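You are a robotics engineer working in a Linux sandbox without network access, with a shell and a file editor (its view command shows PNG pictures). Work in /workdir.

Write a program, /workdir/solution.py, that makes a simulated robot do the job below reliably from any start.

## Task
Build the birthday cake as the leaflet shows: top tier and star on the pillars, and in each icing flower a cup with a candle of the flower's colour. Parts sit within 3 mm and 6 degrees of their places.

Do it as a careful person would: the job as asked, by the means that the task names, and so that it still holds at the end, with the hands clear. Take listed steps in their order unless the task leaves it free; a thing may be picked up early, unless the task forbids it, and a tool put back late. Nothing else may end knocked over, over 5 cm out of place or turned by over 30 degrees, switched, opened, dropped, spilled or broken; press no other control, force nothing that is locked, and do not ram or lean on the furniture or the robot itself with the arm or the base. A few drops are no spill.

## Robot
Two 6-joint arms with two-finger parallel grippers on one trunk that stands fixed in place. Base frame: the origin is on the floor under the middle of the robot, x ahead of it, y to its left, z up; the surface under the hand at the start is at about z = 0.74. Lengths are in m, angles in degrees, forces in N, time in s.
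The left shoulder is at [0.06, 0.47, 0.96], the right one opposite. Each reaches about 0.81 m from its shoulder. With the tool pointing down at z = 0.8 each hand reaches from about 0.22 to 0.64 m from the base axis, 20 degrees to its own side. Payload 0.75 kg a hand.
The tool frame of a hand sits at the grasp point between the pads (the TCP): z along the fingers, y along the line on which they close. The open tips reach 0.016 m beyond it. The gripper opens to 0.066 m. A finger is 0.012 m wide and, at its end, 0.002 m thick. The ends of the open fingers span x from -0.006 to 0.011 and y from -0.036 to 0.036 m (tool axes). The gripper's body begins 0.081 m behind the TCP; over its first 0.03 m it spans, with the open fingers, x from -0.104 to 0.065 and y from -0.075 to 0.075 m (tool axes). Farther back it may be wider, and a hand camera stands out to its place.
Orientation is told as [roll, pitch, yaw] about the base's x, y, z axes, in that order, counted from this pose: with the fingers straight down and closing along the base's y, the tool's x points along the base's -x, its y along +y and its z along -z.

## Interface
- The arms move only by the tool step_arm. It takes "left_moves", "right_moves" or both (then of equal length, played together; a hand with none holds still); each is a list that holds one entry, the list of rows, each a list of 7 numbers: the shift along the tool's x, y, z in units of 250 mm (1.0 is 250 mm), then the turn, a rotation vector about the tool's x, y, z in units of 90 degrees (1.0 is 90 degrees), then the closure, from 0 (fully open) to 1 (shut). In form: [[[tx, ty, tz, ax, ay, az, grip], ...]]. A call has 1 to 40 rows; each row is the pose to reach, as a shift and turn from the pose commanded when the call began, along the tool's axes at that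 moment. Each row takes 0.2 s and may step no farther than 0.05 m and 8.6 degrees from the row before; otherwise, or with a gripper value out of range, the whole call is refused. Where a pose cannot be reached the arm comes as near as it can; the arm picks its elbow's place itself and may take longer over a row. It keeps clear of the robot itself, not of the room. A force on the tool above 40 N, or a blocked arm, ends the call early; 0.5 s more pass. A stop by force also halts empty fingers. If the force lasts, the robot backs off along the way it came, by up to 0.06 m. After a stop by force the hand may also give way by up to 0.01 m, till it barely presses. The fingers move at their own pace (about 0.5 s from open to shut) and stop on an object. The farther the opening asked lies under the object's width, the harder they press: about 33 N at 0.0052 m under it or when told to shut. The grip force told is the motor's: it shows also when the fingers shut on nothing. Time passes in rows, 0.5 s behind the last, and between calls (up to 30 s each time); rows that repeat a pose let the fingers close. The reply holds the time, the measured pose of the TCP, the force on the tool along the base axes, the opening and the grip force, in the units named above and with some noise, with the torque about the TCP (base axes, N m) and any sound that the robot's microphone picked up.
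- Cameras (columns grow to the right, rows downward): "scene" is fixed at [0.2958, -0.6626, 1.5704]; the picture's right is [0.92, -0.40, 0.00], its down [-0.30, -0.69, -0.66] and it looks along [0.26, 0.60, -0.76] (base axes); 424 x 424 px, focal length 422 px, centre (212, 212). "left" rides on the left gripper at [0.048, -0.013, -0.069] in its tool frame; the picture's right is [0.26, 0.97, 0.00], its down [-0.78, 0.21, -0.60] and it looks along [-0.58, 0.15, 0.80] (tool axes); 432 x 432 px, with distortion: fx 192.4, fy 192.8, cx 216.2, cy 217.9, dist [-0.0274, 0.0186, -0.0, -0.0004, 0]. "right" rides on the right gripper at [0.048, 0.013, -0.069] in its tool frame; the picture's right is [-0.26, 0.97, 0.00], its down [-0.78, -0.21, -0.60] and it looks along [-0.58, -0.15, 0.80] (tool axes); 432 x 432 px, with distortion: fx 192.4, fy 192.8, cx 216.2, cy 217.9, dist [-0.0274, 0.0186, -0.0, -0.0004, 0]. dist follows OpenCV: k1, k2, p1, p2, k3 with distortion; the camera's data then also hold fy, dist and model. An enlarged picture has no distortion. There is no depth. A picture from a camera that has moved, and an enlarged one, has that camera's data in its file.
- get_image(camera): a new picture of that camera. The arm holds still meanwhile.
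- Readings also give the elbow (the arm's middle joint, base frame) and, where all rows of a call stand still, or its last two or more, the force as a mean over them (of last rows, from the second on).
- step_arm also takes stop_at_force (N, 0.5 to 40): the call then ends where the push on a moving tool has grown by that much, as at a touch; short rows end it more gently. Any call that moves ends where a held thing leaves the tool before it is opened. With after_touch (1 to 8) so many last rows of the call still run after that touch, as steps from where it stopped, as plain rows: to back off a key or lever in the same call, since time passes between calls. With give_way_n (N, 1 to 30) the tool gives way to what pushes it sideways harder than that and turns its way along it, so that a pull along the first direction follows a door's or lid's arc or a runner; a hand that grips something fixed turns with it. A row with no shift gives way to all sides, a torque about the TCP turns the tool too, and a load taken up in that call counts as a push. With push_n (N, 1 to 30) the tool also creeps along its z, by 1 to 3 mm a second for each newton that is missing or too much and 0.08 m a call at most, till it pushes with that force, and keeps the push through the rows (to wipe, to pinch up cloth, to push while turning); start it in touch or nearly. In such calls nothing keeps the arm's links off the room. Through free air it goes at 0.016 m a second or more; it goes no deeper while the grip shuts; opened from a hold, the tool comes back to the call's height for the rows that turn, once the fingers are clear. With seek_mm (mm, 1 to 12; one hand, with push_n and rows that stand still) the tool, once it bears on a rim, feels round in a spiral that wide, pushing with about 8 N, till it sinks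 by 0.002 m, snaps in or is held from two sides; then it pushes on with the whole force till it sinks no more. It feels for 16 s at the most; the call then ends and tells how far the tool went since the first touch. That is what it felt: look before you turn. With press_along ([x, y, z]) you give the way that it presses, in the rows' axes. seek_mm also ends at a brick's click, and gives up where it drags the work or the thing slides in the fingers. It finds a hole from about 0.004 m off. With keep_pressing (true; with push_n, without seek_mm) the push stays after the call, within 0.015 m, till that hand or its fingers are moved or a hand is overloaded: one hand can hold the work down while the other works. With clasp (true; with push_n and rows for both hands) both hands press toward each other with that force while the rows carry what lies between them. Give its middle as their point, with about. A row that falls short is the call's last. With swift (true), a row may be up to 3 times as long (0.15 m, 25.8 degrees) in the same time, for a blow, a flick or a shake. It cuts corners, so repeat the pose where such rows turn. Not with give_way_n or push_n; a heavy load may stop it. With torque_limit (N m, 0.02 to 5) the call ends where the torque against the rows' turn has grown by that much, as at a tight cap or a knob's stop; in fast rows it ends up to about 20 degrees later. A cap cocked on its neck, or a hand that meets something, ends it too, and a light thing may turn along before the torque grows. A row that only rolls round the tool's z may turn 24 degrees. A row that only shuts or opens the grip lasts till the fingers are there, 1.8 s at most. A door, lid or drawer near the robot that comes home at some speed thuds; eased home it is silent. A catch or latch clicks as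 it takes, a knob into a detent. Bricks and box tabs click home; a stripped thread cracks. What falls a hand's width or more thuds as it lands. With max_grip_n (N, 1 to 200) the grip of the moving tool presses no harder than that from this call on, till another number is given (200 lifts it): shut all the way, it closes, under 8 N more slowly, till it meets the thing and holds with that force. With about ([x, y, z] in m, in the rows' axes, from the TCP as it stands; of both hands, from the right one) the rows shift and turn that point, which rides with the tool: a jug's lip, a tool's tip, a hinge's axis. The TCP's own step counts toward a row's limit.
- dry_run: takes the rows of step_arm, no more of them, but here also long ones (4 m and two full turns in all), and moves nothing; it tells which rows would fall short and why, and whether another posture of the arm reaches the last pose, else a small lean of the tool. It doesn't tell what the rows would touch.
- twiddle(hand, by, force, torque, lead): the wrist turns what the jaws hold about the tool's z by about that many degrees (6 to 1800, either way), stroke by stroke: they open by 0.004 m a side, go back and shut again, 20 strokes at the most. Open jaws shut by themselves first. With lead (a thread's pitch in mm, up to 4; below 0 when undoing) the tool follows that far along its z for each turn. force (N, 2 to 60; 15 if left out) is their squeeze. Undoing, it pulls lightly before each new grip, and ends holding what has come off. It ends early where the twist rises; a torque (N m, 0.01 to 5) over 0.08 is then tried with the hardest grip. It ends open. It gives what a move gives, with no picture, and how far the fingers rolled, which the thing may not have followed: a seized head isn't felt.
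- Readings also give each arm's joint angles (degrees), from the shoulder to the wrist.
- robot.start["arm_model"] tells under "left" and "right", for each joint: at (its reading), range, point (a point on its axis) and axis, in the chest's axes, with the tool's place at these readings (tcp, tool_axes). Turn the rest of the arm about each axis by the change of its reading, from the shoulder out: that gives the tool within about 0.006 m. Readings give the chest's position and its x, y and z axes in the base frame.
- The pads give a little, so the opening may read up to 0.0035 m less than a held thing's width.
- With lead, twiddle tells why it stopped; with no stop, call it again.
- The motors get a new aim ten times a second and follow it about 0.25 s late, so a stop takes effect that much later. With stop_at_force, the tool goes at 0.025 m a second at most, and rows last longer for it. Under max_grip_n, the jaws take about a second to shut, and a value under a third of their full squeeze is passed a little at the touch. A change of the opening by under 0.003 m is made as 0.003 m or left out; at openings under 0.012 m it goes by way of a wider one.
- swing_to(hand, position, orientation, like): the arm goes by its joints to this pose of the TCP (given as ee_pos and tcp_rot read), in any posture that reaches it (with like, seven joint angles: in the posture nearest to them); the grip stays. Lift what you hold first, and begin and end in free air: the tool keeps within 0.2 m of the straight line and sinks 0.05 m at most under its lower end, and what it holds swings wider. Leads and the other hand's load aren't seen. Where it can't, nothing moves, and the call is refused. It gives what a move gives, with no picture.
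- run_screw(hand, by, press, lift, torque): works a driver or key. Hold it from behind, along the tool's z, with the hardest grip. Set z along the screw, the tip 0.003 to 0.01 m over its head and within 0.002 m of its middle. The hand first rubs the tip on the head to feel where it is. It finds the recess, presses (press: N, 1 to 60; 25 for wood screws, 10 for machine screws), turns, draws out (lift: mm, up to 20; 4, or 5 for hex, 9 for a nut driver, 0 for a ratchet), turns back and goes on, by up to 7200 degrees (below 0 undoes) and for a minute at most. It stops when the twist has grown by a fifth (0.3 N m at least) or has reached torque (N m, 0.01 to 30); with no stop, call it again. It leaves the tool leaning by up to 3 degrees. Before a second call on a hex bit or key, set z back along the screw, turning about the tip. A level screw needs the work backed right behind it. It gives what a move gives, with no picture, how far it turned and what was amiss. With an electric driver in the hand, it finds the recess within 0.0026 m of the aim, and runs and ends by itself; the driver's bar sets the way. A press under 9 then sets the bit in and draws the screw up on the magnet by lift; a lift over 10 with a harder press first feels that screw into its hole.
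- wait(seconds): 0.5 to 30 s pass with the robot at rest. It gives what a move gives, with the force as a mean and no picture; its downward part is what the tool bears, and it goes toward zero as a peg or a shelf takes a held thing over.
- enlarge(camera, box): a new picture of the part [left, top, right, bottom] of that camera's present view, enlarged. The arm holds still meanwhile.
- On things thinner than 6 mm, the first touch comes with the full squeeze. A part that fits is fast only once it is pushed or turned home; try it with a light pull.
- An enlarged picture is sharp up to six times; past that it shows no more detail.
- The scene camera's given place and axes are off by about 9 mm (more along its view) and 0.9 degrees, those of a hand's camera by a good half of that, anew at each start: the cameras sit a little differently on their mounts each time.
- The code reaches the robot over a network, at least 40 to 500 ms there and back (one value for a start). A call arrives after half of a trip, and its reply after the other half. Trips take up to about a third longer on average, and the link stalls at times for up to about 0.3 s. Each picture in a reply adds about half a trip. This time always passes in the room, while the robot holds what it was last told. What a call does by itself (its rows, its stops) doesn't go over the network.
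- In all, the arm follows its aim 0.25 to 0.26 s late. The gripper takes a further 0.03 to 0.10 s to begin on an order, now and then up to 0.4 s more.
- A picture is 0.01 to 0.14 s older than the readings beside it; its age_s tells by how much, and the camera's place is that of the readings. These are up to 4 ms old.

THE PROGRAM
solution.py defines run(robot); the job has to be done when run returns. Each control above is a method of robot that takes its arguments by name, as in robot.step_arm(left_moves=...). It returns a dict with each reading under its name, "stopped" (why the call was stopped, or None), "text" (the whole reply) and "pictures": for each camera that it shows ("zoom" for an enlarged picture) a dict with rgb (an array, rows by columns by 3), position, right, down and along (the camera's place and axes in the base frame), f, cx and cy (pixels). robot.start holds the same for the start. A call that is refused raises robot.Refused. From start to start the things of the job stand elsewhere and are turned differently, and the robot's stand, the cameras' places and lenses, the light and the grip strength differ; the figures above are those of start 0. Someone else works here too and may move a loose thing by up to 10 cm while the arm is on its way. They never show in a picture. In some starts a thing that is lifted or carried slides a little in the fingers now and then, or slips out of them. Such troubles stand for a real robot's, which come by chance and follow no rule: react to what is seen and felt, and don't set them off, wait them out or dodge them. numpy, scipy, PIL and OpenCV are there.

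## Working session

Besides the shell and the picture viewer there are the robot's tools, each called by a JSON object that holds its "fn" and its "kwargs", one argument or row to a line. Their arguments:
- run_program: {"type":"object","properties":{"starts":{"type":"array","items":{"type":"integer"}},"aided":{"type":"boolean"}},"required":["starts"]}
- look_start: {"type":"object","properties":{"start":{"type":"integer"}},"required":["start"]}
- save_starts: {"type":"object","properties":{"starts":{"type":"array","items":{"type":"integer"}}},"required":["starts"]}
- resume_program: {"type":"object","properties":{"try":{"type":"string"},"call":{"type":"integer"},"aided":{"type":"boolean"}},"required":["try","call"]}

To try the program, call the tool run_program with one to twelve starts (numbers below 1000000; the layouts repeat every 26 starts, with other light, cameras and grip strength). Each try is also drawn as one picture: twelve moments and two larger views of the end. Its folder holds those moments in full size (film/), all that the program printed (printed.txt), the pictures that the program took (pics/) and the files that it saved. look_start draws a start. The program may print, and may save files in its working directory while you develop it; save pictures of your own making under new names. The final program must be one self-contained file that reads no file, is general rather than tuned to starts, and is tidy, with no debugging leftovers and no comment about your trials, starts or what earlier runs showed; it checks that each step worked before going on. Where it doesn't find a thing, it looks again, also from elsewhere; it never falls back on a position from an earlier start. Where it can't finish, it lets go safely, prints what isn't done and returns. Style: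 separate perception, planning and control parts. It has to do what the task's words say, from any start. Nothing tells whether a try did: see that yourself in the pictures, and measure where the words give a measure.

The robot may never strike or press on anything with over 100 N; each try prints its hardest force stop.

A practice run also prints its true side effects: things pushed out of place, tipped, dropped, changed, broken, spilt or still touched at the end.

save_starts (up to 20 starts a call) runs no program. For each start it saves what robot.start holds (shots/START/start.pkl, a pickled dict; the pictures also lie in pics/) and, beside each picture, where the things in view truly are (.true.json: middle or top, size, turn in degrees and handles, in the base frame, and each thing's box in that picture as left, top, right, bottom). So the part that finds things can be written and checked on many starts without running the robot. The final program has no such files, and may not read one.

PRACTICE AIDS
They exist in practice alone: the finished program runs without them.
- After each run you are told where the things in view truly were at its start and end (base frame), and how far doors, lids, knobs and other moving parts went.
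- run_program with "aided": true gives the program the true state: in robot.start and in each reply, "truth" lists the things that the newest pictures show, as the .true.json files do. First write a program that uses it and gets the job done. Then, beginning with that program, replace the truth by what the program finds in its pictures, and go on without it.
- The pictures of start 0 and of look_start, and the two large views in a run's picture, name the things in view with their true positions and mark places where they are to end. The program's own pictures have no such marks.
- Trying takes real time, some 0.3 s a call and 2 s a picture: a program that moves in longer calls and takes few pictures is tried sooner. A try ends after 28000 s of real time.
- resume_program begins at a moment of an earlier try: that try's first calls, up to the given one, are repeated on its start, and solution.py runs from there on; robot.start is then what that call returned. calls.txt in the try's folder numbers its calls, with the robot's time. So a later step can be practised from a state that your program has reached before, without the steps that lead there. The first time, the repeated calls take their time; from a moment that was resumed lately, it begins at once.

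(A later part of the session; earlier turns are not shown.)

```bash
cd /workdir; cat src/b_models.py
```

```text
# ======================================================================================
# Models of the things (dimensions are written in millimetres)
# ======================================================================================

TABLE_Z, BOARD_TOP, CAKE_TOP = 0.74, 0.76, 0.822
FOIL_RADIUS, FOIL_TOP = 0.105, 0.752
FLOWER_COLOURS = ("pink", "blue", "yellow") * 2
FLOWERS = apply(turn(Z, np.arange(6) * 60 * DEG), 66 * MM * X)
PILLAR_HOLES = np.array([[26, 26, 0], [-26, 26, 0], [-26, -26, 0], [26, -26, 0]]) * MM


class Section:
    """Signed distance to a plane polygon, from a table."""

    def __init__(self, polygon):
        self.cell = max(0.1 * MM, np.ptp(polygon, axis=0).max() / 700)
        self.low, self.high = polygon.min(0) - 15 * MM, polygon.max(0) + 15 * MM
        mask = np.zeros(((self.high - self.low) / self.cell).astype(int)[::-1] + 2, np.uint8)
        cv2.fillPoly(mask, [np.rint((polygon - self.low) / self.cell).astype(np.int32)], 1)
        outside, inside = (cv2.distanceTransform(m, cv2.DIST_L2, 5) for m in (1 - mask, mask))
        self.table = (outside - np.maximum(inside - 1, 0)) * self.cell

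    def __call__(self, a, b):
        a_in, b_in = np.clip(a, self.low[0], self.high[0]), np.clip(b, self.low[1], self.high[1])
        cells = [((v - low) / self.cell + 0.5).astype(int) for v, low in zip((a_in, b_in), self.low)]
        return self.table[cells[1], cells[0]] + np.hypot(a - a_in, b - b_in)


def sampled(curve, spacing):
    """Evenly spaced points of a polyline, with its direction at each."""
    run = np.r_[0, np.cumsum(length(np.diff(curve, axis=0)))]
    count = max(1, int(round(run[-1] / spacing)))
    at = (np.arange(count) + 0.5) * run[-1] / count
    piece = np.searchsorted(run, at) - 1
    along = unit(curve[piece + 1] - curve[piece])
    return curve[piece] + along * (at - run[piece])[:, None], along


def circle(radius, centre=(0.0, 0.0, 0.0)):
    return apply(turn(Z, np.linspace(0, 2 * np.pi, 73)), radius * X) + centre


def rosette(lobes, distance, radius, phase=0.0):
    """Closed outline of a ring of overlapping discs."""
    angle = np.linspace(0, 2 * np.pi, lobes * 12 + 1)
    off = wrap(angle, 2 * np.pi / lobes)
    reach = distance * np.cos(off) + np.sqrt(radius ** 2 - (distance * np.sin(off)) ** 2)
    return apply(turn(Z, angle + phase), X) * reach[:, None]


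class Lathe:
    """A solid of revolution about z. Profile rows: radius, height, and 1 where an edge shows."""

    def __init__(self, profile):
        self.profile = np.array(profile, float)[:, :2] * MM
        self.curves = [circle(r, z * Z) for (r, z), row in zip(self.profile, profile) if row[2]]
        self.section = Section(np.vstack([self.profile, self.profile[::-1] * [-1, 1]]))
        self.corners = np.vstack([circle(r, z * Z)[::3] for r, z in self.profile])

    def distance(self, points):
        return self.section(np.hypot(points[..., 0], points[..., 1]), points[..., 2])

    def outlines(self, eye):
        """The lines along which the curved faces turn away from an eye."""
        lines = []
        for (r0, z0), (r1, z1) in zip(self.profile, self.profile[1:]):
            if z1 - z0 > 1.5 * MM:
                cosine = (r0 + (r1 - r0) * (eye[2] - z0) / (z1 - z0)) / (length(eye[:2]) + 1e-9)
                if abs(cosine) < 0.9:
                    for angle in bearing(eye) + np.arccos(cosine) * np.array([-1, 1]):
                        out = np.array([np.cos(angle), np.sin(angle), 0])
                        lines.append(np.array([r0 * out + z0 * Z, r1 * out + z1 * Z]))
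        return lines


class Prism:
    """A polygon in the xy plane of a frame, drawn out along its z from low to high."""

    def __init__(self, polygon, low, high, frame=np.eye(4)):
        polygon, self.low, self.high = np.array(polygon, float) * MM, low * MM, high * MM
        self.section, self.inward = Section(polygon), inverse(frame)
        ring = np.c_[np.vstack([polygon, polygon[:1]]), np.zeros(len(polygon) + 1)]
        faces = [apply(frame, ring + z * Z) for z in (self.low, self.high)]
        self.curves = faces + ([np.array(p) for p in zip(*faces)][1:] if len(polygon) < 12 else [])
        self.corners = np.vstack(faces)

    def distance(self, points):
        p = apply(self.inward, points)
        across = self.section(p[..., 0], p[..., 1])
        along = np.maximum(self.low - p[..., 2], p[..., 2] - self.high)
        return (np.hypot(np.maximum(across, 0), np.maximum(along, 0))
                + np.minimum(np.maximum(across, along), 0))

    def outlines(self, eye):
        return []


class Shape:
    """Solids that make up a thing, and the curves that show on it as edges in a picture."""

    def __init__(self, solids, spacing, marks=(), marks_only=False):
        self.solids, self.spacing, self.marks_only = solids, spacing * MM, marks_only
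        curves = list(marks) + [c for s in solids for c in s.curves if not marks_only]
        self.fixed_edges = [sampled(c, self.spacing) for c in curves]
        self.corners = np.vstack([s.corners for s in solids])
        self.centre = (self.corners.min(0) + self.corners.max(0)) / 2
        self.radius = length(self.corners - self.centre).max()

    def distance(self, points):
        return np.min([s.distance(points) for s in self.solids], axis=0)

    def core(self):
        """Balls that fill the shape along its z axis: their centres and radii."""
        low, high = self.corners[:, 2].min(), self.corners[:, 2].max()
        centres = np.outer(np.linspace(low, high, int((high - low) / 0.008) + 2), Z)
        return centres, np.maximum(-self.distance(centres), 0)

    def edges(self, eye):
        """Points on the edges and their directions, for an eye given in the shape's frame."""
        lines = [] if self.marks_only else [l for s in self.solids for l in s.outlines(eye)]
        edges = self.fixed_edges + [sampled(l, self.spacing / 1.5) for l in lines]
        return np.vstack([e[0] for e in edges]), np.vstack([e[1] for e in edges])


UPRIGHT = turn(X, np.pi / 2)    # a prism's polygon in the xz plane

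# A part's origin is the point of its axis that comes to lie on the surface that bears it.
CAKE = Shape(
    [Lathe([(0, -82, 0), (105, -82, 0), (105, -70, 0), (92, -70, 0), (92, -35, 0), (87, -33, 0),
            (87, 4, 0), (81, 4, 0), (79, 0, 0), (0, 0, 0)])], 2.0,
    [rosette(6, 7.4 * MM, 5.5 * MM) + f for f in FLOWERS] + [circle(2.3 * MM, f) for f in FLOWERS]
    + [circle(4.2 * MM, h) for h in PILLAR_HOLES], marks_only=True)
ICING = Shape([Lathe([(0, -82, 0), (96, -82, 0), (96, -33, 0), (91, -31, 0), (91, 6, 0), (0, 6, 0)])], 2.0)
PILLAR = Shape([Lathe([
    (0, -36, 0), (1.5, -36, 0), (3.8, -30, 0), (3.8, 0, 0), (10, 0, 1), (10, 3, 1), (7, 6, 1), (7, 44, 0),
    (9, 47, 0), (9, 50, 1), (3.5, 50, 1), (3.5, 54, 0), (2, 57, 1), (0, 57, 0)])], 1.5)
CUP = Shape([Lathe([
    (0, -15.6, 0), (0.7, -15.4, 1), (2, -12, 0), (2, 0, 0), (6, 0, 1), (7, 1, 0), (7, 12, 0), (8, 14.5, 0),
    (8, 15, 1), (5.8, 15, 1), (3.3, 12.5, 1), (3.3, 3, 0), (0, 3, 0)])], 1.0)
CANDLE = Shape([Lathe([
    (0, 0, 0), (3, 0, 1), (3, 56, 0), (1, 60, 1), (0.4, 60, 0), (0.4, 65, 0), (0, 65, 0)])], 1.2)
PLATE = Shape(
    [Prism(rosette(16, 34.5, 14.5)[:-1, :2], 0, 3.5),
     Lathe([(0, 3.5, 0), (6, 3.5, 1), (6, 24.5, 0), (3.5, 28.5, 1), (0, 28.5, 0)])], 2.0,
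    [circle(4.5 * MM, h + 3.5 * MM * Z) for h in PILLAR_HOLES])
TIER = Shape([Lathe([
    (0, 0, 0), (29, 0, 0), (29.3, 2.2, 1), (29.3, 12, 1), (29, 12, 0), (29, 46, 1), (28.3, 46, 0), (28.6, 47.2, 0),
    (28, 48.5, 0), (26.3, 49.2, 0), (24.6, 48.5, 0), (24, 47.2, 0), (24.3, 46, 0), (2.3, 46, 1), (2.3, 30, 0),
    (0, 30, 0)])], 2.0)
STAR = Shape(
    [Prism([(r * np.sin(k * np.pi / 5), 27 + r * np.cos(k * np.pi / 5))
            for k, r in enumerate([19.7, 8.6] * 5)], -2.5, 2.5, UPRIGHT),
     Lathe([(0, -15, 0), (1, -15, 0), (2, -11, 0), (2, 19, 0), (0, 19, 0)])], 1.2)
BOARD = Shape([Prism([(-110, -140), (110, -140), (110, 140), (-110, 140)], -20, 0)], 5.0)
LEAFLET = Shape([Prism([(-96.5, 0), (96.5, 0), (0, 265)], -210, 210, UPRIGHT)], 8.0)


class Finger:
    """A tapered finger in the tool frame, with its pad in the plane y = 0 and its back at +y."""

    HEIGHTS = np.array([-71, -45, -30, -20, 0, 16]) * MM
    X_LOW = np.array([-23, -27, -20, -15.5, -6.5, 0]) * MM
    X_HIGH = np.array([23, 29, 21, 18.5, 12.5, 8.5]) * MM
    THICKNESS = np.array([32, 28, 22, 17.5, 8, 2]) * MM
    curves = ()

    def __init__(self):
        heights = np.r_[16:-9:-3, -13:-72:-5] * MM
        self.corners = np.vstack([self.section(z) for z in heights])

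    def section(self, z):
        """Points round the finger at a height."""
        low, high, thickness = self.limits(z)
        faces = [[x, y, z] for x in np.linspace(low, high, 4 if z > -0.02 else 7) for y in (0, thickness)]
        flanks = [[x, y, z] for x in (low, high) for y in np.linspace(0, thickness, int(thickness / 0.008) + 2)[1:-1]]
        return np.array(faces + flanks)

    def limits(self, z):
        return [np.interp(z, self.HEIGHTS, v) for v in (self.X_LOW, self.X_HIGH, self.THICKNESS)]

    def distance(self, points):
        x, y, z = np.moveaxis(points, -1, 0)
        low, high, thickness = self.limits(z)
        bevel = 0.45 * (x - self.X_HIGH[-1]) - 0.9 * y
        return np.max([low - x, x - high, -y, y - thickness, bevel,
                       z - self.HEIGHTS[-1], self.HEIGHTS[0] - z], axis=0)


class Box:
    curves = ()

    def __init__(self, *spans):
        self.low, self.high = np.array(spans, float).T * MM
        rulers = [np.linspace(a, b, min(12, int((b - a) / 0.016) + 2)) for a, b in zip(self.low, self.high)]
        points = np.stack(combinations(*rulers), -1)
        self.corners = points[self.distance(points) > -1e-6]

    def distance(self, points):
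        beyond = np.maximum(self.low - points, points - self.high)
        return length(np.maximum(beyond, 0)) + np.minimum(beyond.max(-1), 0)


FINGER = Shape([Finger()], 1.0)
PALM = Shape([Box((-23, 23), (-76, 76), (-97, -71)), Box((23, 66), (-26, 26), (-93, -66)),
              Box((-40, 13), (-62, 62), (-132, -97)), Box((-105, -50), (-32, 32), (-137, -95)),
              Box((-38, 38), (-38, 38), (-230, -132))], 1.0)
LINK = Shape([Box((-45, 45), (-45, 45), (-30, 330))], 1.0)
STAND = Shape([Box((-300, 171), (-640, 640), (770, 833))]
              + [Box((-10, 192), span, (831, 853)) for span in ((380, 560), (-560, -380))]
              + [Box((-10, 130), span, (838, 1000)) for span in ((400, 540), (-540, -400))], 1.0)
TABLE = Shape([Box((100, 1500), (-1200, 1200), (440, 740))], 1.0)
LOW_THINGS = Shape([Box((170, 1200), (-800, 800), (700, 860))], 1.0)    # room for all but the leaflet
BACKDROP = Shape([Box((130, 730), (-800, 800), (700, 1030))], 1.0)      # for that, behind the cake
MIRROR = np.diag([1.0, -1.0, 1.0, 1.0])


class Thing:
    """Something in the room: a shape at a pose."""

    def __init__(self, name, shape, pose):
        self.name, self.shape, self.pose = name, shape, pose

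    @property
    def centre(self):
        return apply(self.pose, self.shape.centre)


ROBOT_BODY = Thing("stand", STAND, np.eye(4))


def clearance(things, points, limit=0.03):
    """Distance from each point to the nearest of the things, up to a limit; negative inside."""
    flat = points.reshape(-1, 3)
    nearest = np.full(len(flat), limit)
    low, high = flat.min(0, initial=np.inf) - limit, flat.max(0, initial=-np.inf) + limit
    for thing in things:
        centre, radius = thing.centre, thing.shape.radius
        if (centre + radius < low).any() or (centre - radius > high).any():
            continue
        near = np.flatnonzero(np.abs(flat[:, 2] - centre[2]) < radius + limit)
        near = near[np.abs(flat[near, 1] - centre[1]) < radius + limit]
        near = near[np.abs(flat[near, 0] - centre[0]) < radius + limit]
        if len(near):
            local = apply(np.linalg.inv(thing.pose), flat[near])
            nearest[near] = np.minimum(nearest[near], thing.shape.distance(local))
    return nearest.reshape(points.shape[:-1])


def resting(height, lean=0):
    """A part's pose over the point of a surface on which it rests."""
    return shift(height * MM * Z) @ turn(Y, lean * DEG)


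FULL_OPENING = 0.066
PAD_X = 4 * MM    # the middle of the pads, beside the TCP
PADS = np.array([PAD_X, 0, 10 * MM])
SIDES = np.arange(0, 360, 10) * DEG


def finger_poses(tool, opening):
    return [tool @ side @ shift(Y * opening / 2) for side in (np.eye(4), MIRROR)]


class Grip:
    """A way to hold a part: tool poses in its frame, and the widths shut on it and open round it."""

    def __init__(self, shape, poses, width, opening, cost=0.0, sides=SIDES):
        self.shape, self.poses, self.cost, self.sides = shape, poses, cost, sides
        self.width, self.opening = width * MM, opening * MM

    def is_met_at(self, opening, leeway=0.0):
        """Whether shut fingers at an opening hold the part; the pads give a little."""
        least = max(self.width * (1 - leeway) - 4 * MM, 0.7 * MM)
        return least < opening < self.width * (1 + leeway) + 0.7 * MM

    def grasps(self):
        """The poses at which the pads close on the part (rows), from each of its sides (columns)."""
        fits = np.ones(len(self.poses), bool)
        for fingers in finger_poses(self.poses, self.width + 0.9 * MM):
            fits &= self.shape.distance(apply(fingers, FINGER.corners)).min(-1) > 0
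            fits &= FINGER.distance(apply(np.linalg.inv(fingers), self.shape.corners)).min(-1) > 0
        return turn(Z, self.sides) @ self.poses[fits, None]


def across(*holds):
    """Tool poses that close across a part's axis; a hold is a height on it and a reach along the fingers."""
    attitudes = tool_attitude(0.0, np.arange(-180, 180, 5) * DEG)
    return np.concatenate([shift(height * MM * Z) @ attitudes @ shift(-PAD_X * X - reach * MM * Z)
                           for height, reach in holds])


def endwise(height, off_axis):
    """Tool poses that close along a part's axis, at a height and some way off the axis."""
    swing, spin = combinations(np.arange(-60, 61, 15) * DEG, [np.pi / 2, -np.pi / 2])
    return (shift(MM * (height * Z + off_axis * X)) @ tool_attitude(np.pi + swing, np.pi / 2, spin)
            @ shift(-PAD_X * X - 13 * MM * Z))


class Kind:
    """A sort of part: its shape and look, how it is held, and how it rests."""

    def __init__(self, shape, depth, look, in_hole, stances, grips, other_grips=(), symmetry=0, squeeze=200):
        self.shape, self.look, self.squeeze = shape, look, squeeze    # look: a colour, and points of it
        self.depth = depth * MM                                       # how far it is in when it sits
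        self.rise = self.depth + 0.02                                 # how high the hand comes and goes
        self.middle = shape.corners[:, 2].max() / 2 * Z               # of what shows when it sits
        self.tip = shape.corners[:, 2].min() * Z                      # what goes in first
        self.in_hole, self.stances = in_hole, stances                 # in a board's hole; on a surface
        self.grips = [Grip(shape, *grip) for grip in grips]
        self.other_grips = [Grip(shape, *grip) for grip in other_grips]    # only to lay it elsewhere
        self.symmetry = symmetry                                      # equal turns; 0 for a round part
        self.rolls = shape in (PILLAR, CANDLE)                        # far, once it is laid down

    @property
    def watched(self):
        """Points over the seated part's pose that a second camera should see while it is put in."""
        if self.in_hole is None:
            return np.array([self.shape.centre + (self.rise + 0.3 * self.shape.radius) * Z])
        return on_axis(5, 15, 30) + self.depth * Z + self.tip


def on_axis(*heights):
    return np.outer(heights, Z) * MM


KINDS = {
    "pillar": Kind(
        PILLAR, 36, ("white speck", on_axis(3, 25, 47, 50)), resting(19), [resting(10, 91)],
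        [(across((22, 9), (30, 9)), 14, 26)], [(across((-14, 12)), 7.6, 16, 0.5), (across((42, 13)), 14, 26, 0.3)]),
    "cup": Kind(
        CUP, 15, ("white speck", on_axis(3, 8, 13)), resting(0), [resting(7, 86), resting(15, 180)],
        [(across((8, 12), (9, 13.5)), 16, 24)],
        [(across((-8, 12), (-8, 13.5)), 4, 12, 0.4), (endwise(7.5, 5.5), 15, 23, 0.5),
         (endwise(7.5, 7.5), 15, 23, 1.0), (endwise(7.5, 9), 15, 23, 2.0)]),
    "plate": Kind(
        PLATE, 7, ("white", circle(43 * MM, 4 * MM * Z)[:-1:6]), None, [resting(0)],
        [(across((16, 9)), 12, 20)], symmetry=4),
    "tier": Kind(
        TIER, 25, ("mint", circle(20 * MM, 46 * MM * Z)[:-1:9]), None, [resting(0), resting(29.3, 90)],
        [(across((30, 4)), 58, 66)], squeeze=4),
    "star": Kind(
        STAR, 15, ("gold speck", on_axis(22, 27, 33)), resting(-2), [shift(2.5 * MM * Z) @ UPRIGHT],
        [(across((27, 8)), 5, 13, 0.0, SIDES[::18]),
         (turn(Z, np.pi / 2) @ across((33, 10), (33, 14.5)), 37.5, 46, 0.6, SIDES[::18])], symmetry=2),
    "candle": Kind(
        CANDLE, 12, ("{} speck", on_axis(22, 29, 36, 44, 53)), resting(-17), [resting(3, 90)],
        [(across((38, 9), (46, 9)), 6, 14), (across((32, 11), (50, 14)), 6, 14, 0.4)],
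        [(across((24, 13), (51, 13)), 6, 14)]),
}


class Part(Thing):
    def __init__(self, name, pose, colour=None):
        super().__init__(name, KINDS[name].shape, pose)
        self.kind, self.colour, self.was_laid = KINDS[name], colour, False
        self.snags = 0    # how often it would not come out of its hole


class Place:
    """Where a part belongs, in the cake's frame, and the place of the part that takes it up."""

    def __init__(self, name, position, colour=None, support=None):
        self.name, self.kind, self.colour, self.support = name, KINDS[name], colour, support
        self.local, self.part, self.given_up = shift(position), None, False

    def takes(self, other):
        """Whether a part, or the part of another place, is of the sort that belongs here."""
        return (other.name, other.colour) == (self.name, self.colour)

    def __str__(self):
        return f"{self.colour} {self.name}" if self.colour else self.name


class World:
    """What is known of the table: the cake with its places, the fixtures and the loose parts."""

    def __init__(self):
        self.cake, self.cake_home = Thing("cake", CAKE, None), None
        self.table = Thing("table", TABLE, np.eye(4))
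        self.fixtures = [ROBOT_BODY]
        self.loose, self.lost = [], []
        self.failures = []    # tool poses at which some work has failed
        self.unseen = []      # room that may hold unknown things
        cups = [Place("cup", flower) for flower in FLOWERS]
        plate = Place("plate", 50 * MM * Z)
        tier = Place("tier", 53.5 * MM * Z, support=plate)
        candles = [Place("candle", flower + 3 * MM * Z, colour, cup)
                   for flower, colour, cup in zip(FLOWERS, FLOWER_COLOURS, cups)]
        self.steps = [    # the leaflet's steps, in its order
            [Place("pillar", hole) for hole in PILLAR_HOLES], cups, [plate], [tier],
            [Place("star", 99.5 * MM * Z, support=tier)], candles[0::3], candles[1::3], candles[2::3]]
        self.places = [place for step in self.steps for place in step]

    def move_cake(self, pose):
        for part in self.seated():
            part.pose = pose @ inverse(self.cake.pose) @ part.pose
        self.cake.pose = pose

    def seat(self, place):
        """Where a part belongs now: over the axis of the part that takes it up, if there is one."""
        pose = self.cake.pose @ place.local
        if place.support and place.support.part:
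            mouth = place.local[2, 3] - place.support.local[2, 3] + place.kind.depth
            pose[:2, 3] = apply(place.support.part.pose, mouth * Z)[:2]
        return pose

    def is_seat(self, place, pose, reach=2.5 * MM):
        """Whether a pose of a place's part is within what the task allows, with a margin."""
        symmetry = place.kind.symmetry
        off = difference(pose, self.seat(place))[:3]
        twisted = wrap(yaw_of(pose) - yaw_of(self.cake.pose), 2 * np.pi / symmetry) if symmetry else 0.0
        LOG('sits', off / MM, float(lean_of(pose) / DEG), float(twisted / DEG))
        return length(off) < reach and max(lean_of(pose), abs(twisted)) < 5.5 * DEG

    def vacate(self, place):
        """Empties a place; a part that its part bore counts as lost."""
        for above in self.places:
            if above.support is place and above.part:
                self.lost.append(above.part)
                self.vacate(above)
        place.part = None

    def give_up(self, place):
        """Leaves a place empty for good, and those that rest on it."""
        place.given_up = True
        for above in self.places:
            if above.support is place or (place.name, above.name) == ("pillar", "plate"):
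                self.give_up(above)

    def open_places(self):
        """The places to be filled in the first step that has any."""
        return first_answer([place for place in step if not (place.part or place.given_up)]
                            for step in self.steps) or []

    def around(self, without=(), cake=None):
        """Everything that may be in the way, with the cake and its parts at another pose if given."""
        change = np.eye(4) if cake is None else cake @ inverse(self.cake.pose)
        moved = [self.cake] + self.seated() if cake is not None else []
        return [Thing(thing.name, thing.shape, change @ thing.pose) if thing in moved else thing
                for thing in [self.table] + self.things() if thing not in without]

    def seated(self):
        return [place.part for place in self.places if place.part]

    def named(self, *names):
        return [thing for thing in self.things() if thing.name in names]

    def parts_for(self, place):
        """The loose parts that belong in a place, but for those that are stuck fast."""
        return [part for part in self.loose if place.takes(part) and part.snags < 3]

    def missing(self, place):
        """How many of the parts that belong in places like this one are not known."""
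        empty = [other for other in self.places if not other.part]
        return sum(map(place.takes, empty)) - sum(map(place.takes, self.loose))

    def things(self):
        cake = [] if self.cake.pose is None else [self.cake]
        return self.fixtures + cake + self.seated() + self.loose
```

```bash
cd /workdir; cat src/d_finding.py
```

```text
# ======================================================================================
# Perception: finding things by their colours, and calibrating the arms on the cake
# ======================================================================================

def ramp(value, low, high):
    return np.clip((value - low) / (high - low), 0, 1)


def likeness(view, colour):
    """How much each pixel looks like a colour, from 0 to 1. A speck also stands out around it."""
    red, green, blue = np.moveaxis(np.log(view.smooth + 6), -1, 0)
    red, blue, lit = red - green, blue - green, ramp(view.smooth.max(2), 30, 55)

    def standing_out(value):
        size = int(np.clip(0.035 * view.focal / (view.eye[2] - TABLE_Z), 9, 99)) | 1
        return cv2.morphologyEx(value, cv2.MORPH_TOPHAT, np.ones((size, size), np.uint8))

    from_white = np.hypot(red - 0.02, (blue + 0.12) * 0.7)
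    looks = {
        "mint": lambda: ramp(-red, 0.0, 0.07) * ramp(blue, -0.5, -0.35) * ramp(-blue, -0.15, -0.05),
        "pink": lambda: ramp(red, 0.25, 0.4) * ramp(blue, -0.25, -0.12),
        "blue": lambda: ramp(blue, 0.05, 0.2) * ramp(-red, 0.05, 0.15),
        "yellow": lambda: ramp(-blue, 0.35, 0.6) * ramp(-red, -0.35, -0.25),
        "white": lambda: ramp(-from_white, -0.15, -0.07),
        "board": lambda: ramp(red + blue, -0.08, 0.06) * ramp(red, -0.05, 0.05),
        "wood": lambda: ramp(-blue, 0.2, 0.32) * ramp(red, 0.05, 0.14),
        "white speck": lambda: ramp(-from_white, -0.2, -0.1) * ramp(standing_out(-from_white), 0.04, 0.12),
        "pink speck": lambda: ramp(standing_out(red), 0.06, 0.22) * ramp(red + 1.5 * blue, 0.1, 0.3),
        "blue speck": lambda: ramp(standing_out(blue - red), 0.08, 0.28) * ramp(blue, -0.08, 0.06),
        "yellow speck": lambda: ramp(standing_out(-blue), 0.12, 0.35) * ramp(-red, -0.5, -0.38),
        "gold speck": lambda: ramp(standing_out(-blue), 0.15, 0.4) * ramp(-blue, 0.55, 0.8),
    }
    return (lit * looks[colour]()).astype(np.float32)


class Mosaic:
    """Colours that several views agree on, in level layers over a part of the table."""

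    def __init__(self, views, low, high, cell=2 * MM, ignored=()):
        self.views, self.low, self.cell = views, np.asarray(low, float)[:2], cell
        self.size = tuple(int(n) for n in (np.asarray(high)[:2] - self.low) / cell + 1)
        self.x, self.y = np.meshgrid(*(a + cell * np.arange(n) for a, n in zip(self.low, self.size)))
        self.clear = [np.float32(~view.covered_by(
            [t for t in view.occluders if t.name == "finger"] + list(ignored))) for view in views]
        self.likeness, self.layers = {}, {}

    def points(self, z):
        return np.dstack([self.x, self.y, np.full_like(self.x, z)])

    def layer(self, colour, z):
        level = int(round(z / self.cell))
        if colour not in self.likeness:
            self.likeness[colour] = [np.dstack([likeness(view, colour) * clear, clear])
                                     for view, clear in zip(self.views, self.clear)]
        if (colour, level) not in self.layers:
            total = np.zeros(self.x.shape + (2,), np.float32)
            for view, image in zip(self.views, self.likeness[colour]):
                plane = np.array([X * self.cell, Y * self.cell, np.r_[self.low, level * self.cell] - view.eye])
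                to_pixels = view.lens @ view.pose[:3, :3].T @ plane.T
                depth = np.float32((to_pixels[2, 0] * (self.x - self.low[0]) + to_pixels[2, 1]
                                    * (self.y - self.low[1])) / self.cell + to_pixels[2, 2])
                weight = (depth > 0.03) * (0.3 / np.maximum(depth, 0.25)) ** 2
                total += weight[..., None] * cv2.warpPerspective(
                    image, to_pixels, self.size, flags=cv2.INTER_LINEAR | cv2.WARP_INVERSE_MAP)
            self.layers[colour, level] = total[..., 0] / (total[..., 1] + 0.15)
        return self.layers[colour, level]

    def votes(self, spots, pose):
        """For a pose over each cell, the weighted sum of what its spots find.

        A spot is a colour, points in the pose's frame, and a weight for their mean.
        """
        votes = np.zeros(self.x.shape, np.float32)
        for colour, points, weight in spots:
            for point in apply(pose, points):
                (x, y), (wide, high) = np.rint(point[:2] / self.cell).astype(int), self.size
                if abs(x) < wide and abs(y) < high:
                    source = self.layer(colour, point[2])[max(y, 0):high + min(y, 0), max(x, 0):wide + min(x, 0)]
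                    votes[max(-y, 0):high - max(y, 0), max(-x, 0):wide - max(x, 0)] += source * (weight / len(points))
        return cv2.blur(votes, (3, 3))

    def footprint(self, things):
        """Mask of the cells under things."""
        mask = np.zeros(self.x.shape, np.uint8)
        for thing in things:
            cells = (apply(thing.pose, thing.shape.corners)[:, :2] - self.low) / self.cell
            cv2.fillConvexPoly(mask, cv2.convexHull(cells.astype(np.int32)), 1)
        return mask > 0

    def above_halo(self, votes, radius):
        """How far votes stand above those on a ring round them."""
        ring = np.rint(circle(radius / self.cell)[:-1:6, :2]).astype(int)
        pad = np.abs(ring).max()
        wide, (rows, columns) = np.pad(votes, pad, mode="edge"), votes.shape
        return votes - sum(wide[y:y + rows, x:x + columns] for x, y in ring + pad) * (1.3 / len(ring))

    def peaks(self, poses, votes, count=1, apart=0.0):
        """The best placings of the poses by their votes, as (vote, pose), a distance apart."""
        best, which = np.full(self.x.shape, -1.0), np.zeros(self.x.shape, int)
        for index, own in enumerate(votes):
            which[own > best] = index
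            best = np.maximum(best, own)
        found = []
        for _ in range(count):
            at = np.unravel_index(best.argmax(), best.shape)
            found.append((best[at], shift([self.x[at], self.y[at], 0]) @ poses[which[at]]))
            best[np.hypot(self.x - self.x[at], self.y - self.y[at]) <= apart] = -1
        return found

    def matches(self, spots, poses, count=1, apart=0.0):
        return self.peaks(poses, (self.votes(spots, pose) for pose in poses), count, apart)


def cake_by_colour(views, around, spread):
    """The level pose near a point at which the flowers best match the colours, with its vote."""
    mosaic = Mosaic(views, around[:2] - spread - 0.08, around[:2] + spread + 0.08, 3 * MM)
    petals = circle(9 * MM)[:-1:12]
    spots = [(colour, flower + petals, 0.11) for colour, flower in zip(FLOWER_COLOURS, FLOWERS)]
    spots.append(("mint", apply(turn(Z, 30 * DEG), FLOWERS), 0.34))
    return mosaic.matches(spots, planar(0, 0, CAKE_TOP, np.arange(0, 180, 6) * DEG))[0]


def frame_of(half_x, half_y, z=0.0):
    """Points round a rectangle."""
    corners = np.array([[1, 1], [-1, 1], [-1, -1], [1, -1], [1, 1]]) * [half_x, half_y]
    return sampled(np.c_[corners, [z] * 5], 0.04)[0]


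def settle_on_edges(thing, views, scenery, tolerances):
    """Fits a thing that stands level; returns the share of its edges that was met."""
    guess = Guess(thing, (20, 20, 0.5), (0.1, 0.1, 5))
    for tolerance in tolerances:
        refine([guess], views, scenery, tolerance)
    return guess.score


def find_fixtures(views, cake):
    """The two boards and the leaflet, as far as they show."""
    mosaic = Mosaic(views, (0.1, -0.8), (1.15, 0.8), 5 * MM, [cake])
    spots = [("board", frame_of(0.102, 0.132), 0.7), ("board", frame_of(0.05, 0.07), 0.3),
             ("board", frame_of(0.122, 0.152), -0.5)]
    found = [(vote, Thing("board", BOARD, pose)) for vote, pose in
             mosaic.matches(spots, planar(0, 0, BOARD_TOP, np.arange(0, 180, 3) * DEG), 2, 0.22)]

    def on_card(across, heights):
        y, z = combinations(across, heights)
        return np.c_[-0.0965 * (1 - z / 0.265), y, z]

    heights = (0.01, 0.05, 0.1, 0.16)
    spots = [("white", on_card(np.linspace(-0.2, 0.2, 7), heights), 1.0),
             ("white", on_card((-0.222, 0.222), heights), -0.4),
             ("white", on_card(np.linspace(-0.2, 0.2, 7), [0.0]) - 0.012 * X, -0.4)]
    found += [(vote, Thing("leaflet", LEAFLET, pose)) for vote, pose in
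              mosaic.matches(spots, planar(0, 0, TABLE_Z, np.arange(-60, 61, 3) * DEG))]
    things = [thing for vote, thing in found if vote > 0.3]
    return [thing for thing in things if settle_on_edges(thing, views, things + [cake], (8 * MM, 3 * MM)) > 0.25]


def candidates(views, world, name, colour, low, high, fallen=False):
    """Points at which the colours suggest a part that is not yet known, the likeliest first.

    Only a part that may have fallen is sought on the cake too, and in every stance.
    """
    kind, (look, shown) = KINDS[name], KINDS[name].look
    known = [t for t in world.things() if t.name not in ("board", "stand") + ("cake",) * fallen]
    mosaic = Mosaic(views, low, high, ignored=known)
    on_board, at_cake = mosaic.footprint(world.named("board")), mosaic.footprint([world.cake])
    stances = list(kind.stances) if fallen or name in ("cup", "plate", "tier") else []
    ways = [(BOARD_TOP, stance, on_board) for stance in stances + [kind.in_hole] if stance is not None]
    ways += [(TABLE_Z, stance, ~on_board) for stance in stances]
    ways += [(CAKE_TOP, stance, at_cake) for stance in stances * fallen]
    poses, allowed = [], []
    for z, stance, where in ways:
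        long = abs(stance[2, 2]) < 0.5 and np.ptp(shown[:, 2]) > 0.02
        centred = shift(-apply(stance, kind.middle) * [1, 1, 0]) @ stance
        for yaw in np.arange(0, 180, 15 if long else 180) * DEG:
            poses.append(planar(0, 0, z, yaw) @ centred)
            allowed.append(where)
    across = np.ptp(kind.shape.corners[:, 0])
    votes = (mosaic.above_halo(mosaic.votes([(look.format(colour), shown, 1.0)], pose), across + 8 * MM) * where
             for pose, where in zip(poses, allowed))
    return [(vote, apply(pose, kind.middle))
            for vote, pose in mosaic.peaks(poses, votes, 12, max(across, 0.016)) if vote > 0.04]


def colour_of(candle, views):
    """The colour of a candle's stripes."""
    points = apply(candle.pose, on_axis(*range(20, 55)))
    shares = [sum(view.lookup(likeness(view, f"{colour} speck"), view.project(points[None])).mean()
                  for view in views) for colour in FLOWER_COLOURS[:3]]
    LOG('  colours', np.array(shares) * 10)
    return FLOWER_COLOURS[np.argmax(shares)]


def offset_grid(spread, step, axes=(X, Y)):
    ruler = np.arange(-spread, spread + step / 2, step)
    return np.stack(combinations(*[ruler] * len(axes)), -1) @ np.array(axes)


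def resting_poses(world, kind, point):
    """The ways in which a part may rest with its middle over a point."""
    near = point + offset_grid(0.01, 0.01)
    on_board = clearance(world.named("board"), near * [1, 1, 0] + (BOARD_TOP - 0.005) * Z) < 0
    on_cake = length((near - world.cake.pose[:3, 3])[:, :2]) < 0.085
    surfaces = ([(BOARD_TOP, stance) for stance in [*kind.stances, kind.in_hole] if on_board.any()]
                + [(CAKE_TOP, stance) for stance in kind.stances if on_cake.any()]
                + [(TABLE_Z, stance) for stance in kind.stances if not (on_board | on_cake).all()])
    poses = []
    for z, stance in surfaces:
        if stance is not None:
            period = 360 if abs(stance[2, 2]) < 0.5 else 360 / kind.symmetry if kind.symmetry else 1
            middle = apply(stance, kind.middle) * [1, 1, 0]
            poses += list(planar(*point[:2], z, np.arange(0, period, 15) * DEG) @ shift(-middle) @ stance)
    return np.array(poses)


def best_fit(guesses, views, scenery, head_start=0.0):
    """Refines rival guesses of one thing and returns the best; the first may have a head start."""
    for guess in guesses:
        refine([guess], views, scenery)
    return max(guesses, key=lambda guess: guess.score + head_start * (guess is guesses[0]))


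def fit_part(name, poses, views, scenery, spread):
    """The best fit of a resting part that starts from any of the poses, shifted within a spread."""
    step = max(1.0 * MM, spread / 12)
    starts = best_matches(KINDS[name].shape, poses, offset_grid(spread, step), views, scenery, step, 4)
    return best_fit([Guess(Part(name, pose), (4, 4, 1.5), (2, 2, 15)) for pose in starts], views, scenery)


def fit_again(part, views, scenery):
    """The fit of a resting part at the pose that it had or, if that is poor, a clear one nearby."""
    guess = best_fit([Guess(Part(part.name, part.pose), (2, 2, 1.5), (1.5, 1.5, 4))], views, scenery)
    if guess.score < 0.8:
        turned = [nudged(part.pose, np.r_[0, 0, 0, angle * Z], part.centre) for angle in np.arange(-24, 25, 6) * DEG]
        nearby = fit_part(part.name, np.array(turned), views, scenery, 10 * MM)
        if nearby.score > max(0.75, guess.score + 0.05):
            return nearby
    return guess


def fit_held(part, tool, views, scenery):
    """The best fit of a held part, which may have slid and swung between the pads."""
    pads, axes = apply(tool, PADS), tool[:3, :3]
    swung = [nudged(part.pose, np.r_[0, 0, 0, angle * axes[:, 1]], pads) for angle in np.arange(-42, 43, 6) * DEG]
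    slides = offset_grid(12 * MM, 1.2 * MM, (axes[:, 0], axes[:, 2]))
    starts = [part.pose] + best_matches(part.shape, np.array(swung), slides, views, scenery, 1.2 * MM, 2)
    guesses = [Guess(Part(part.name, pose), (2, 0.7, 2), (1.5, 4, 1.5), axes, pads) for pose in starts]
    return best_fit(guesses, views, scenery, 0.04)


def fit_offered(part, tool, own, other):
    """The best fit of a held part in the views of both arms, which disagree a little on where things are.

    It returns the fit as the holding arm has it, and the shift to where the other arm has the part.
    """
    pads, axes = apply(tool, PADS), tool[:3, :3]
    lengthwise = abs(part.pose[:3, 2] @ axes[:, 1]) > 0.7
    spins = (offset_grid(24 * DEG, 8 * DEG, axes.T[::2]) if lengthwise else offset_grid(42 * DEG, 6 * DEG, axes.T[1:2]))
    swung = np.array([nudged(part.pose, np.r_[0, 0, 0, spin], pads) for spin in spins])
    slides = offset_grid(9 * MM, 1.5 * MM, axes.T[::2])
    misses = offset_grid(4.5 * MM, 1.5 * MM, other.pose[:3, :2].T)
    own_votes, own_shown = overlays(part.shape, swung, slides, own, [], 1 * MM)
    votes, shown = overlays(part.shape, swung, (slides[:, None] + misses).reshape(-1, 3), other, [], 1 * MM)
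    shares = (own_votes[..., None] + votes.reshape(len(spins), len(slides), -1)) / (own_shown + shown + 5)[..., None]
    shares *= 1 - 10 * length(slides)[:, None] - 20 * length(misses)
    fits, given = [], other.pose
    for index in np.argsort(-shares.max((1, 2)))[:5]:
        slide, miss = np.unravel_index(shares[index].argmax(), shares[index].shape)
        start = Part(part.name, shift(slides[slide]) @ swung[index])
        guess = Guess(start, (2, 1, 2), 5 if lengthwise else (2, 5, 2), axes, pads)
        other.pose = shift(-misses[miss]) @ given
        settled = refine([guess], [own, other], [], drift=(0.05 * DEG, 0.7 * DEG))[1]
        other.pose = given
        fits.append((guess, apply(given @ inverse(settled), start.centre) - start.centre))
    return max(fits, key=lambda fit: fit[0].score)


def fit_seated(world, places, views):
    """Fits of the parts of some places, in views whose cameras are first set right by the cake itself."""
    scenery, cake = world.things(), world.cake
    for tolerance in (4 * MM, 2 * MM):
        marks = [Guess(Thing(thing.name, thing.shape, thing.pose), 0.05, 0.05)
                 for thing in [cake] + world.seated() if thing.name != "candle"]
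        for view, pose in zip(views, refine(marks, views, scenery, tolerance, 1 * DEG)):
            view.pose = pose
    guesses = [Guess(Part(place.name, place.part.pose), 1, 4, pivot=place.part.pose[:3, 3]) for place in places]
    parts = [place.part for place in places]
    scenery = [thing for thing in scenery if thing not in parts] + [guess.thing for guess in guesses]
    for tolerance in (2 * MM, 1 * MM):
        refine(guesses + marks[:1], views, scenery, tolerance, 0.2 * DEG)
    return guesses


def facing_like(pose, earlier):
    """The cake looks the same after half a turn: the one of its two poses that is like an earlier one."""
    if earlier is not None and abs(wrap(yaw_of(pose) - yaw_of(earlier))) > np.pi / 2:
        return pose @ turn(Z, np.pi)
    return pose


def sight_cake(view, rough):
    """The cake as one picture shows it, with no trust in the camera's pose; None if unclear."""
    poses = rough @ turn(Z, np.array([-3, 0, 3]) * DEG)
    guesses = []
    for pose in best_matches(CAKE, poses, offset_grid(8 * MM, 1.5 * MM), [view], [], 2 * MM, 2):
        guesses.append(Guess(Thing("cake", CAKE, pose), 20, 5, pivot=pose[:3, 3]))
        for tolerance in (4 * MM, 1.5 * MM):
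            refine(guesses[-1:], [view], [], tolerance, drift=1e-6)
    best = max(guesses, key=lambda guess: guess.score)
    return best if best.score > 0.7 and best.seen > 130 else None


class Calibration:
    """Finds the errors of both arms from what their cameras see of the cake."""

    FLOOR = np.diag(np.repeat([0.1 * MM, 0.03 * DEG], 3) ** 2)

    def __init__(self, arms):
        self.arms, self.sightings, self.cakes = arms, [], []

    def add(self, arm, view, guess, moved):
        """Takes in a sighting; one of a cake that has moved counts as one of another cake."""
        if moved:
            self.cakes.append([*guess.thing.pose[:2, 3], yaw_of(guess.thing.pose)])
        doubt = np.linalg.inv(guess.information + guess.stiffness) + self.FLOOR
        self.sightings.append((arm, view.told, inverse(view.pose) @ guess.thing.pose,
                               np.linalg.cholesky(np.linalg.inv(doubt)).T, len(self.cakes) - 1))

    def solve(self):
        """Sets the arms' errors, and returns the cake's latest pose."""
        groups = []
        for arm in self.arms:
            own = [s[1:] for s in self.sightings if s[0] is arm]
            if own:
                told, seen, weights, which = map(np.array, zip(*own))
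                groups.append((arm.kinematics, arm.joints_at(told), seen, weights, which))

        def misfits(values):
            for arm, errors in zip(self.arms, values[:36].reshape(2, 18)):
                arm.kinematics.errors = errors * Kinematics.SPREAD
            x, y, yaw = values[36:].reshape(-1, 3).T
            cakes, out = planar(x, y, CAKE_TOP, yaw), [values[:36]]
            for kinematics, q, seen, weights, which in groups:
                off = difference(kinematics.tool(q) @ kinematics.eye() @ seen, cakes[which])
                off = (weights @ off[..., None])[..., 0]
                out.append((off / (1 + (off ** 2).mean(1, keepdims=True) / 9) ** 0.25).ravel())
            return np.concatenate(out)

        start = np.concatenate([arm.kinematics.errors / Kinematics.SPREAD for arm in self.arms] + self.cakes)
        values = least_squares(misfits, start, x_scale="jac", max_nfev=25).x
        misfits(values)
        self.cakes = list(values[36:].reshape(-1, 3))
        return planar(*self.cakes[-1][:2], CAKE_TOP, self.cakes[-1][2])
```

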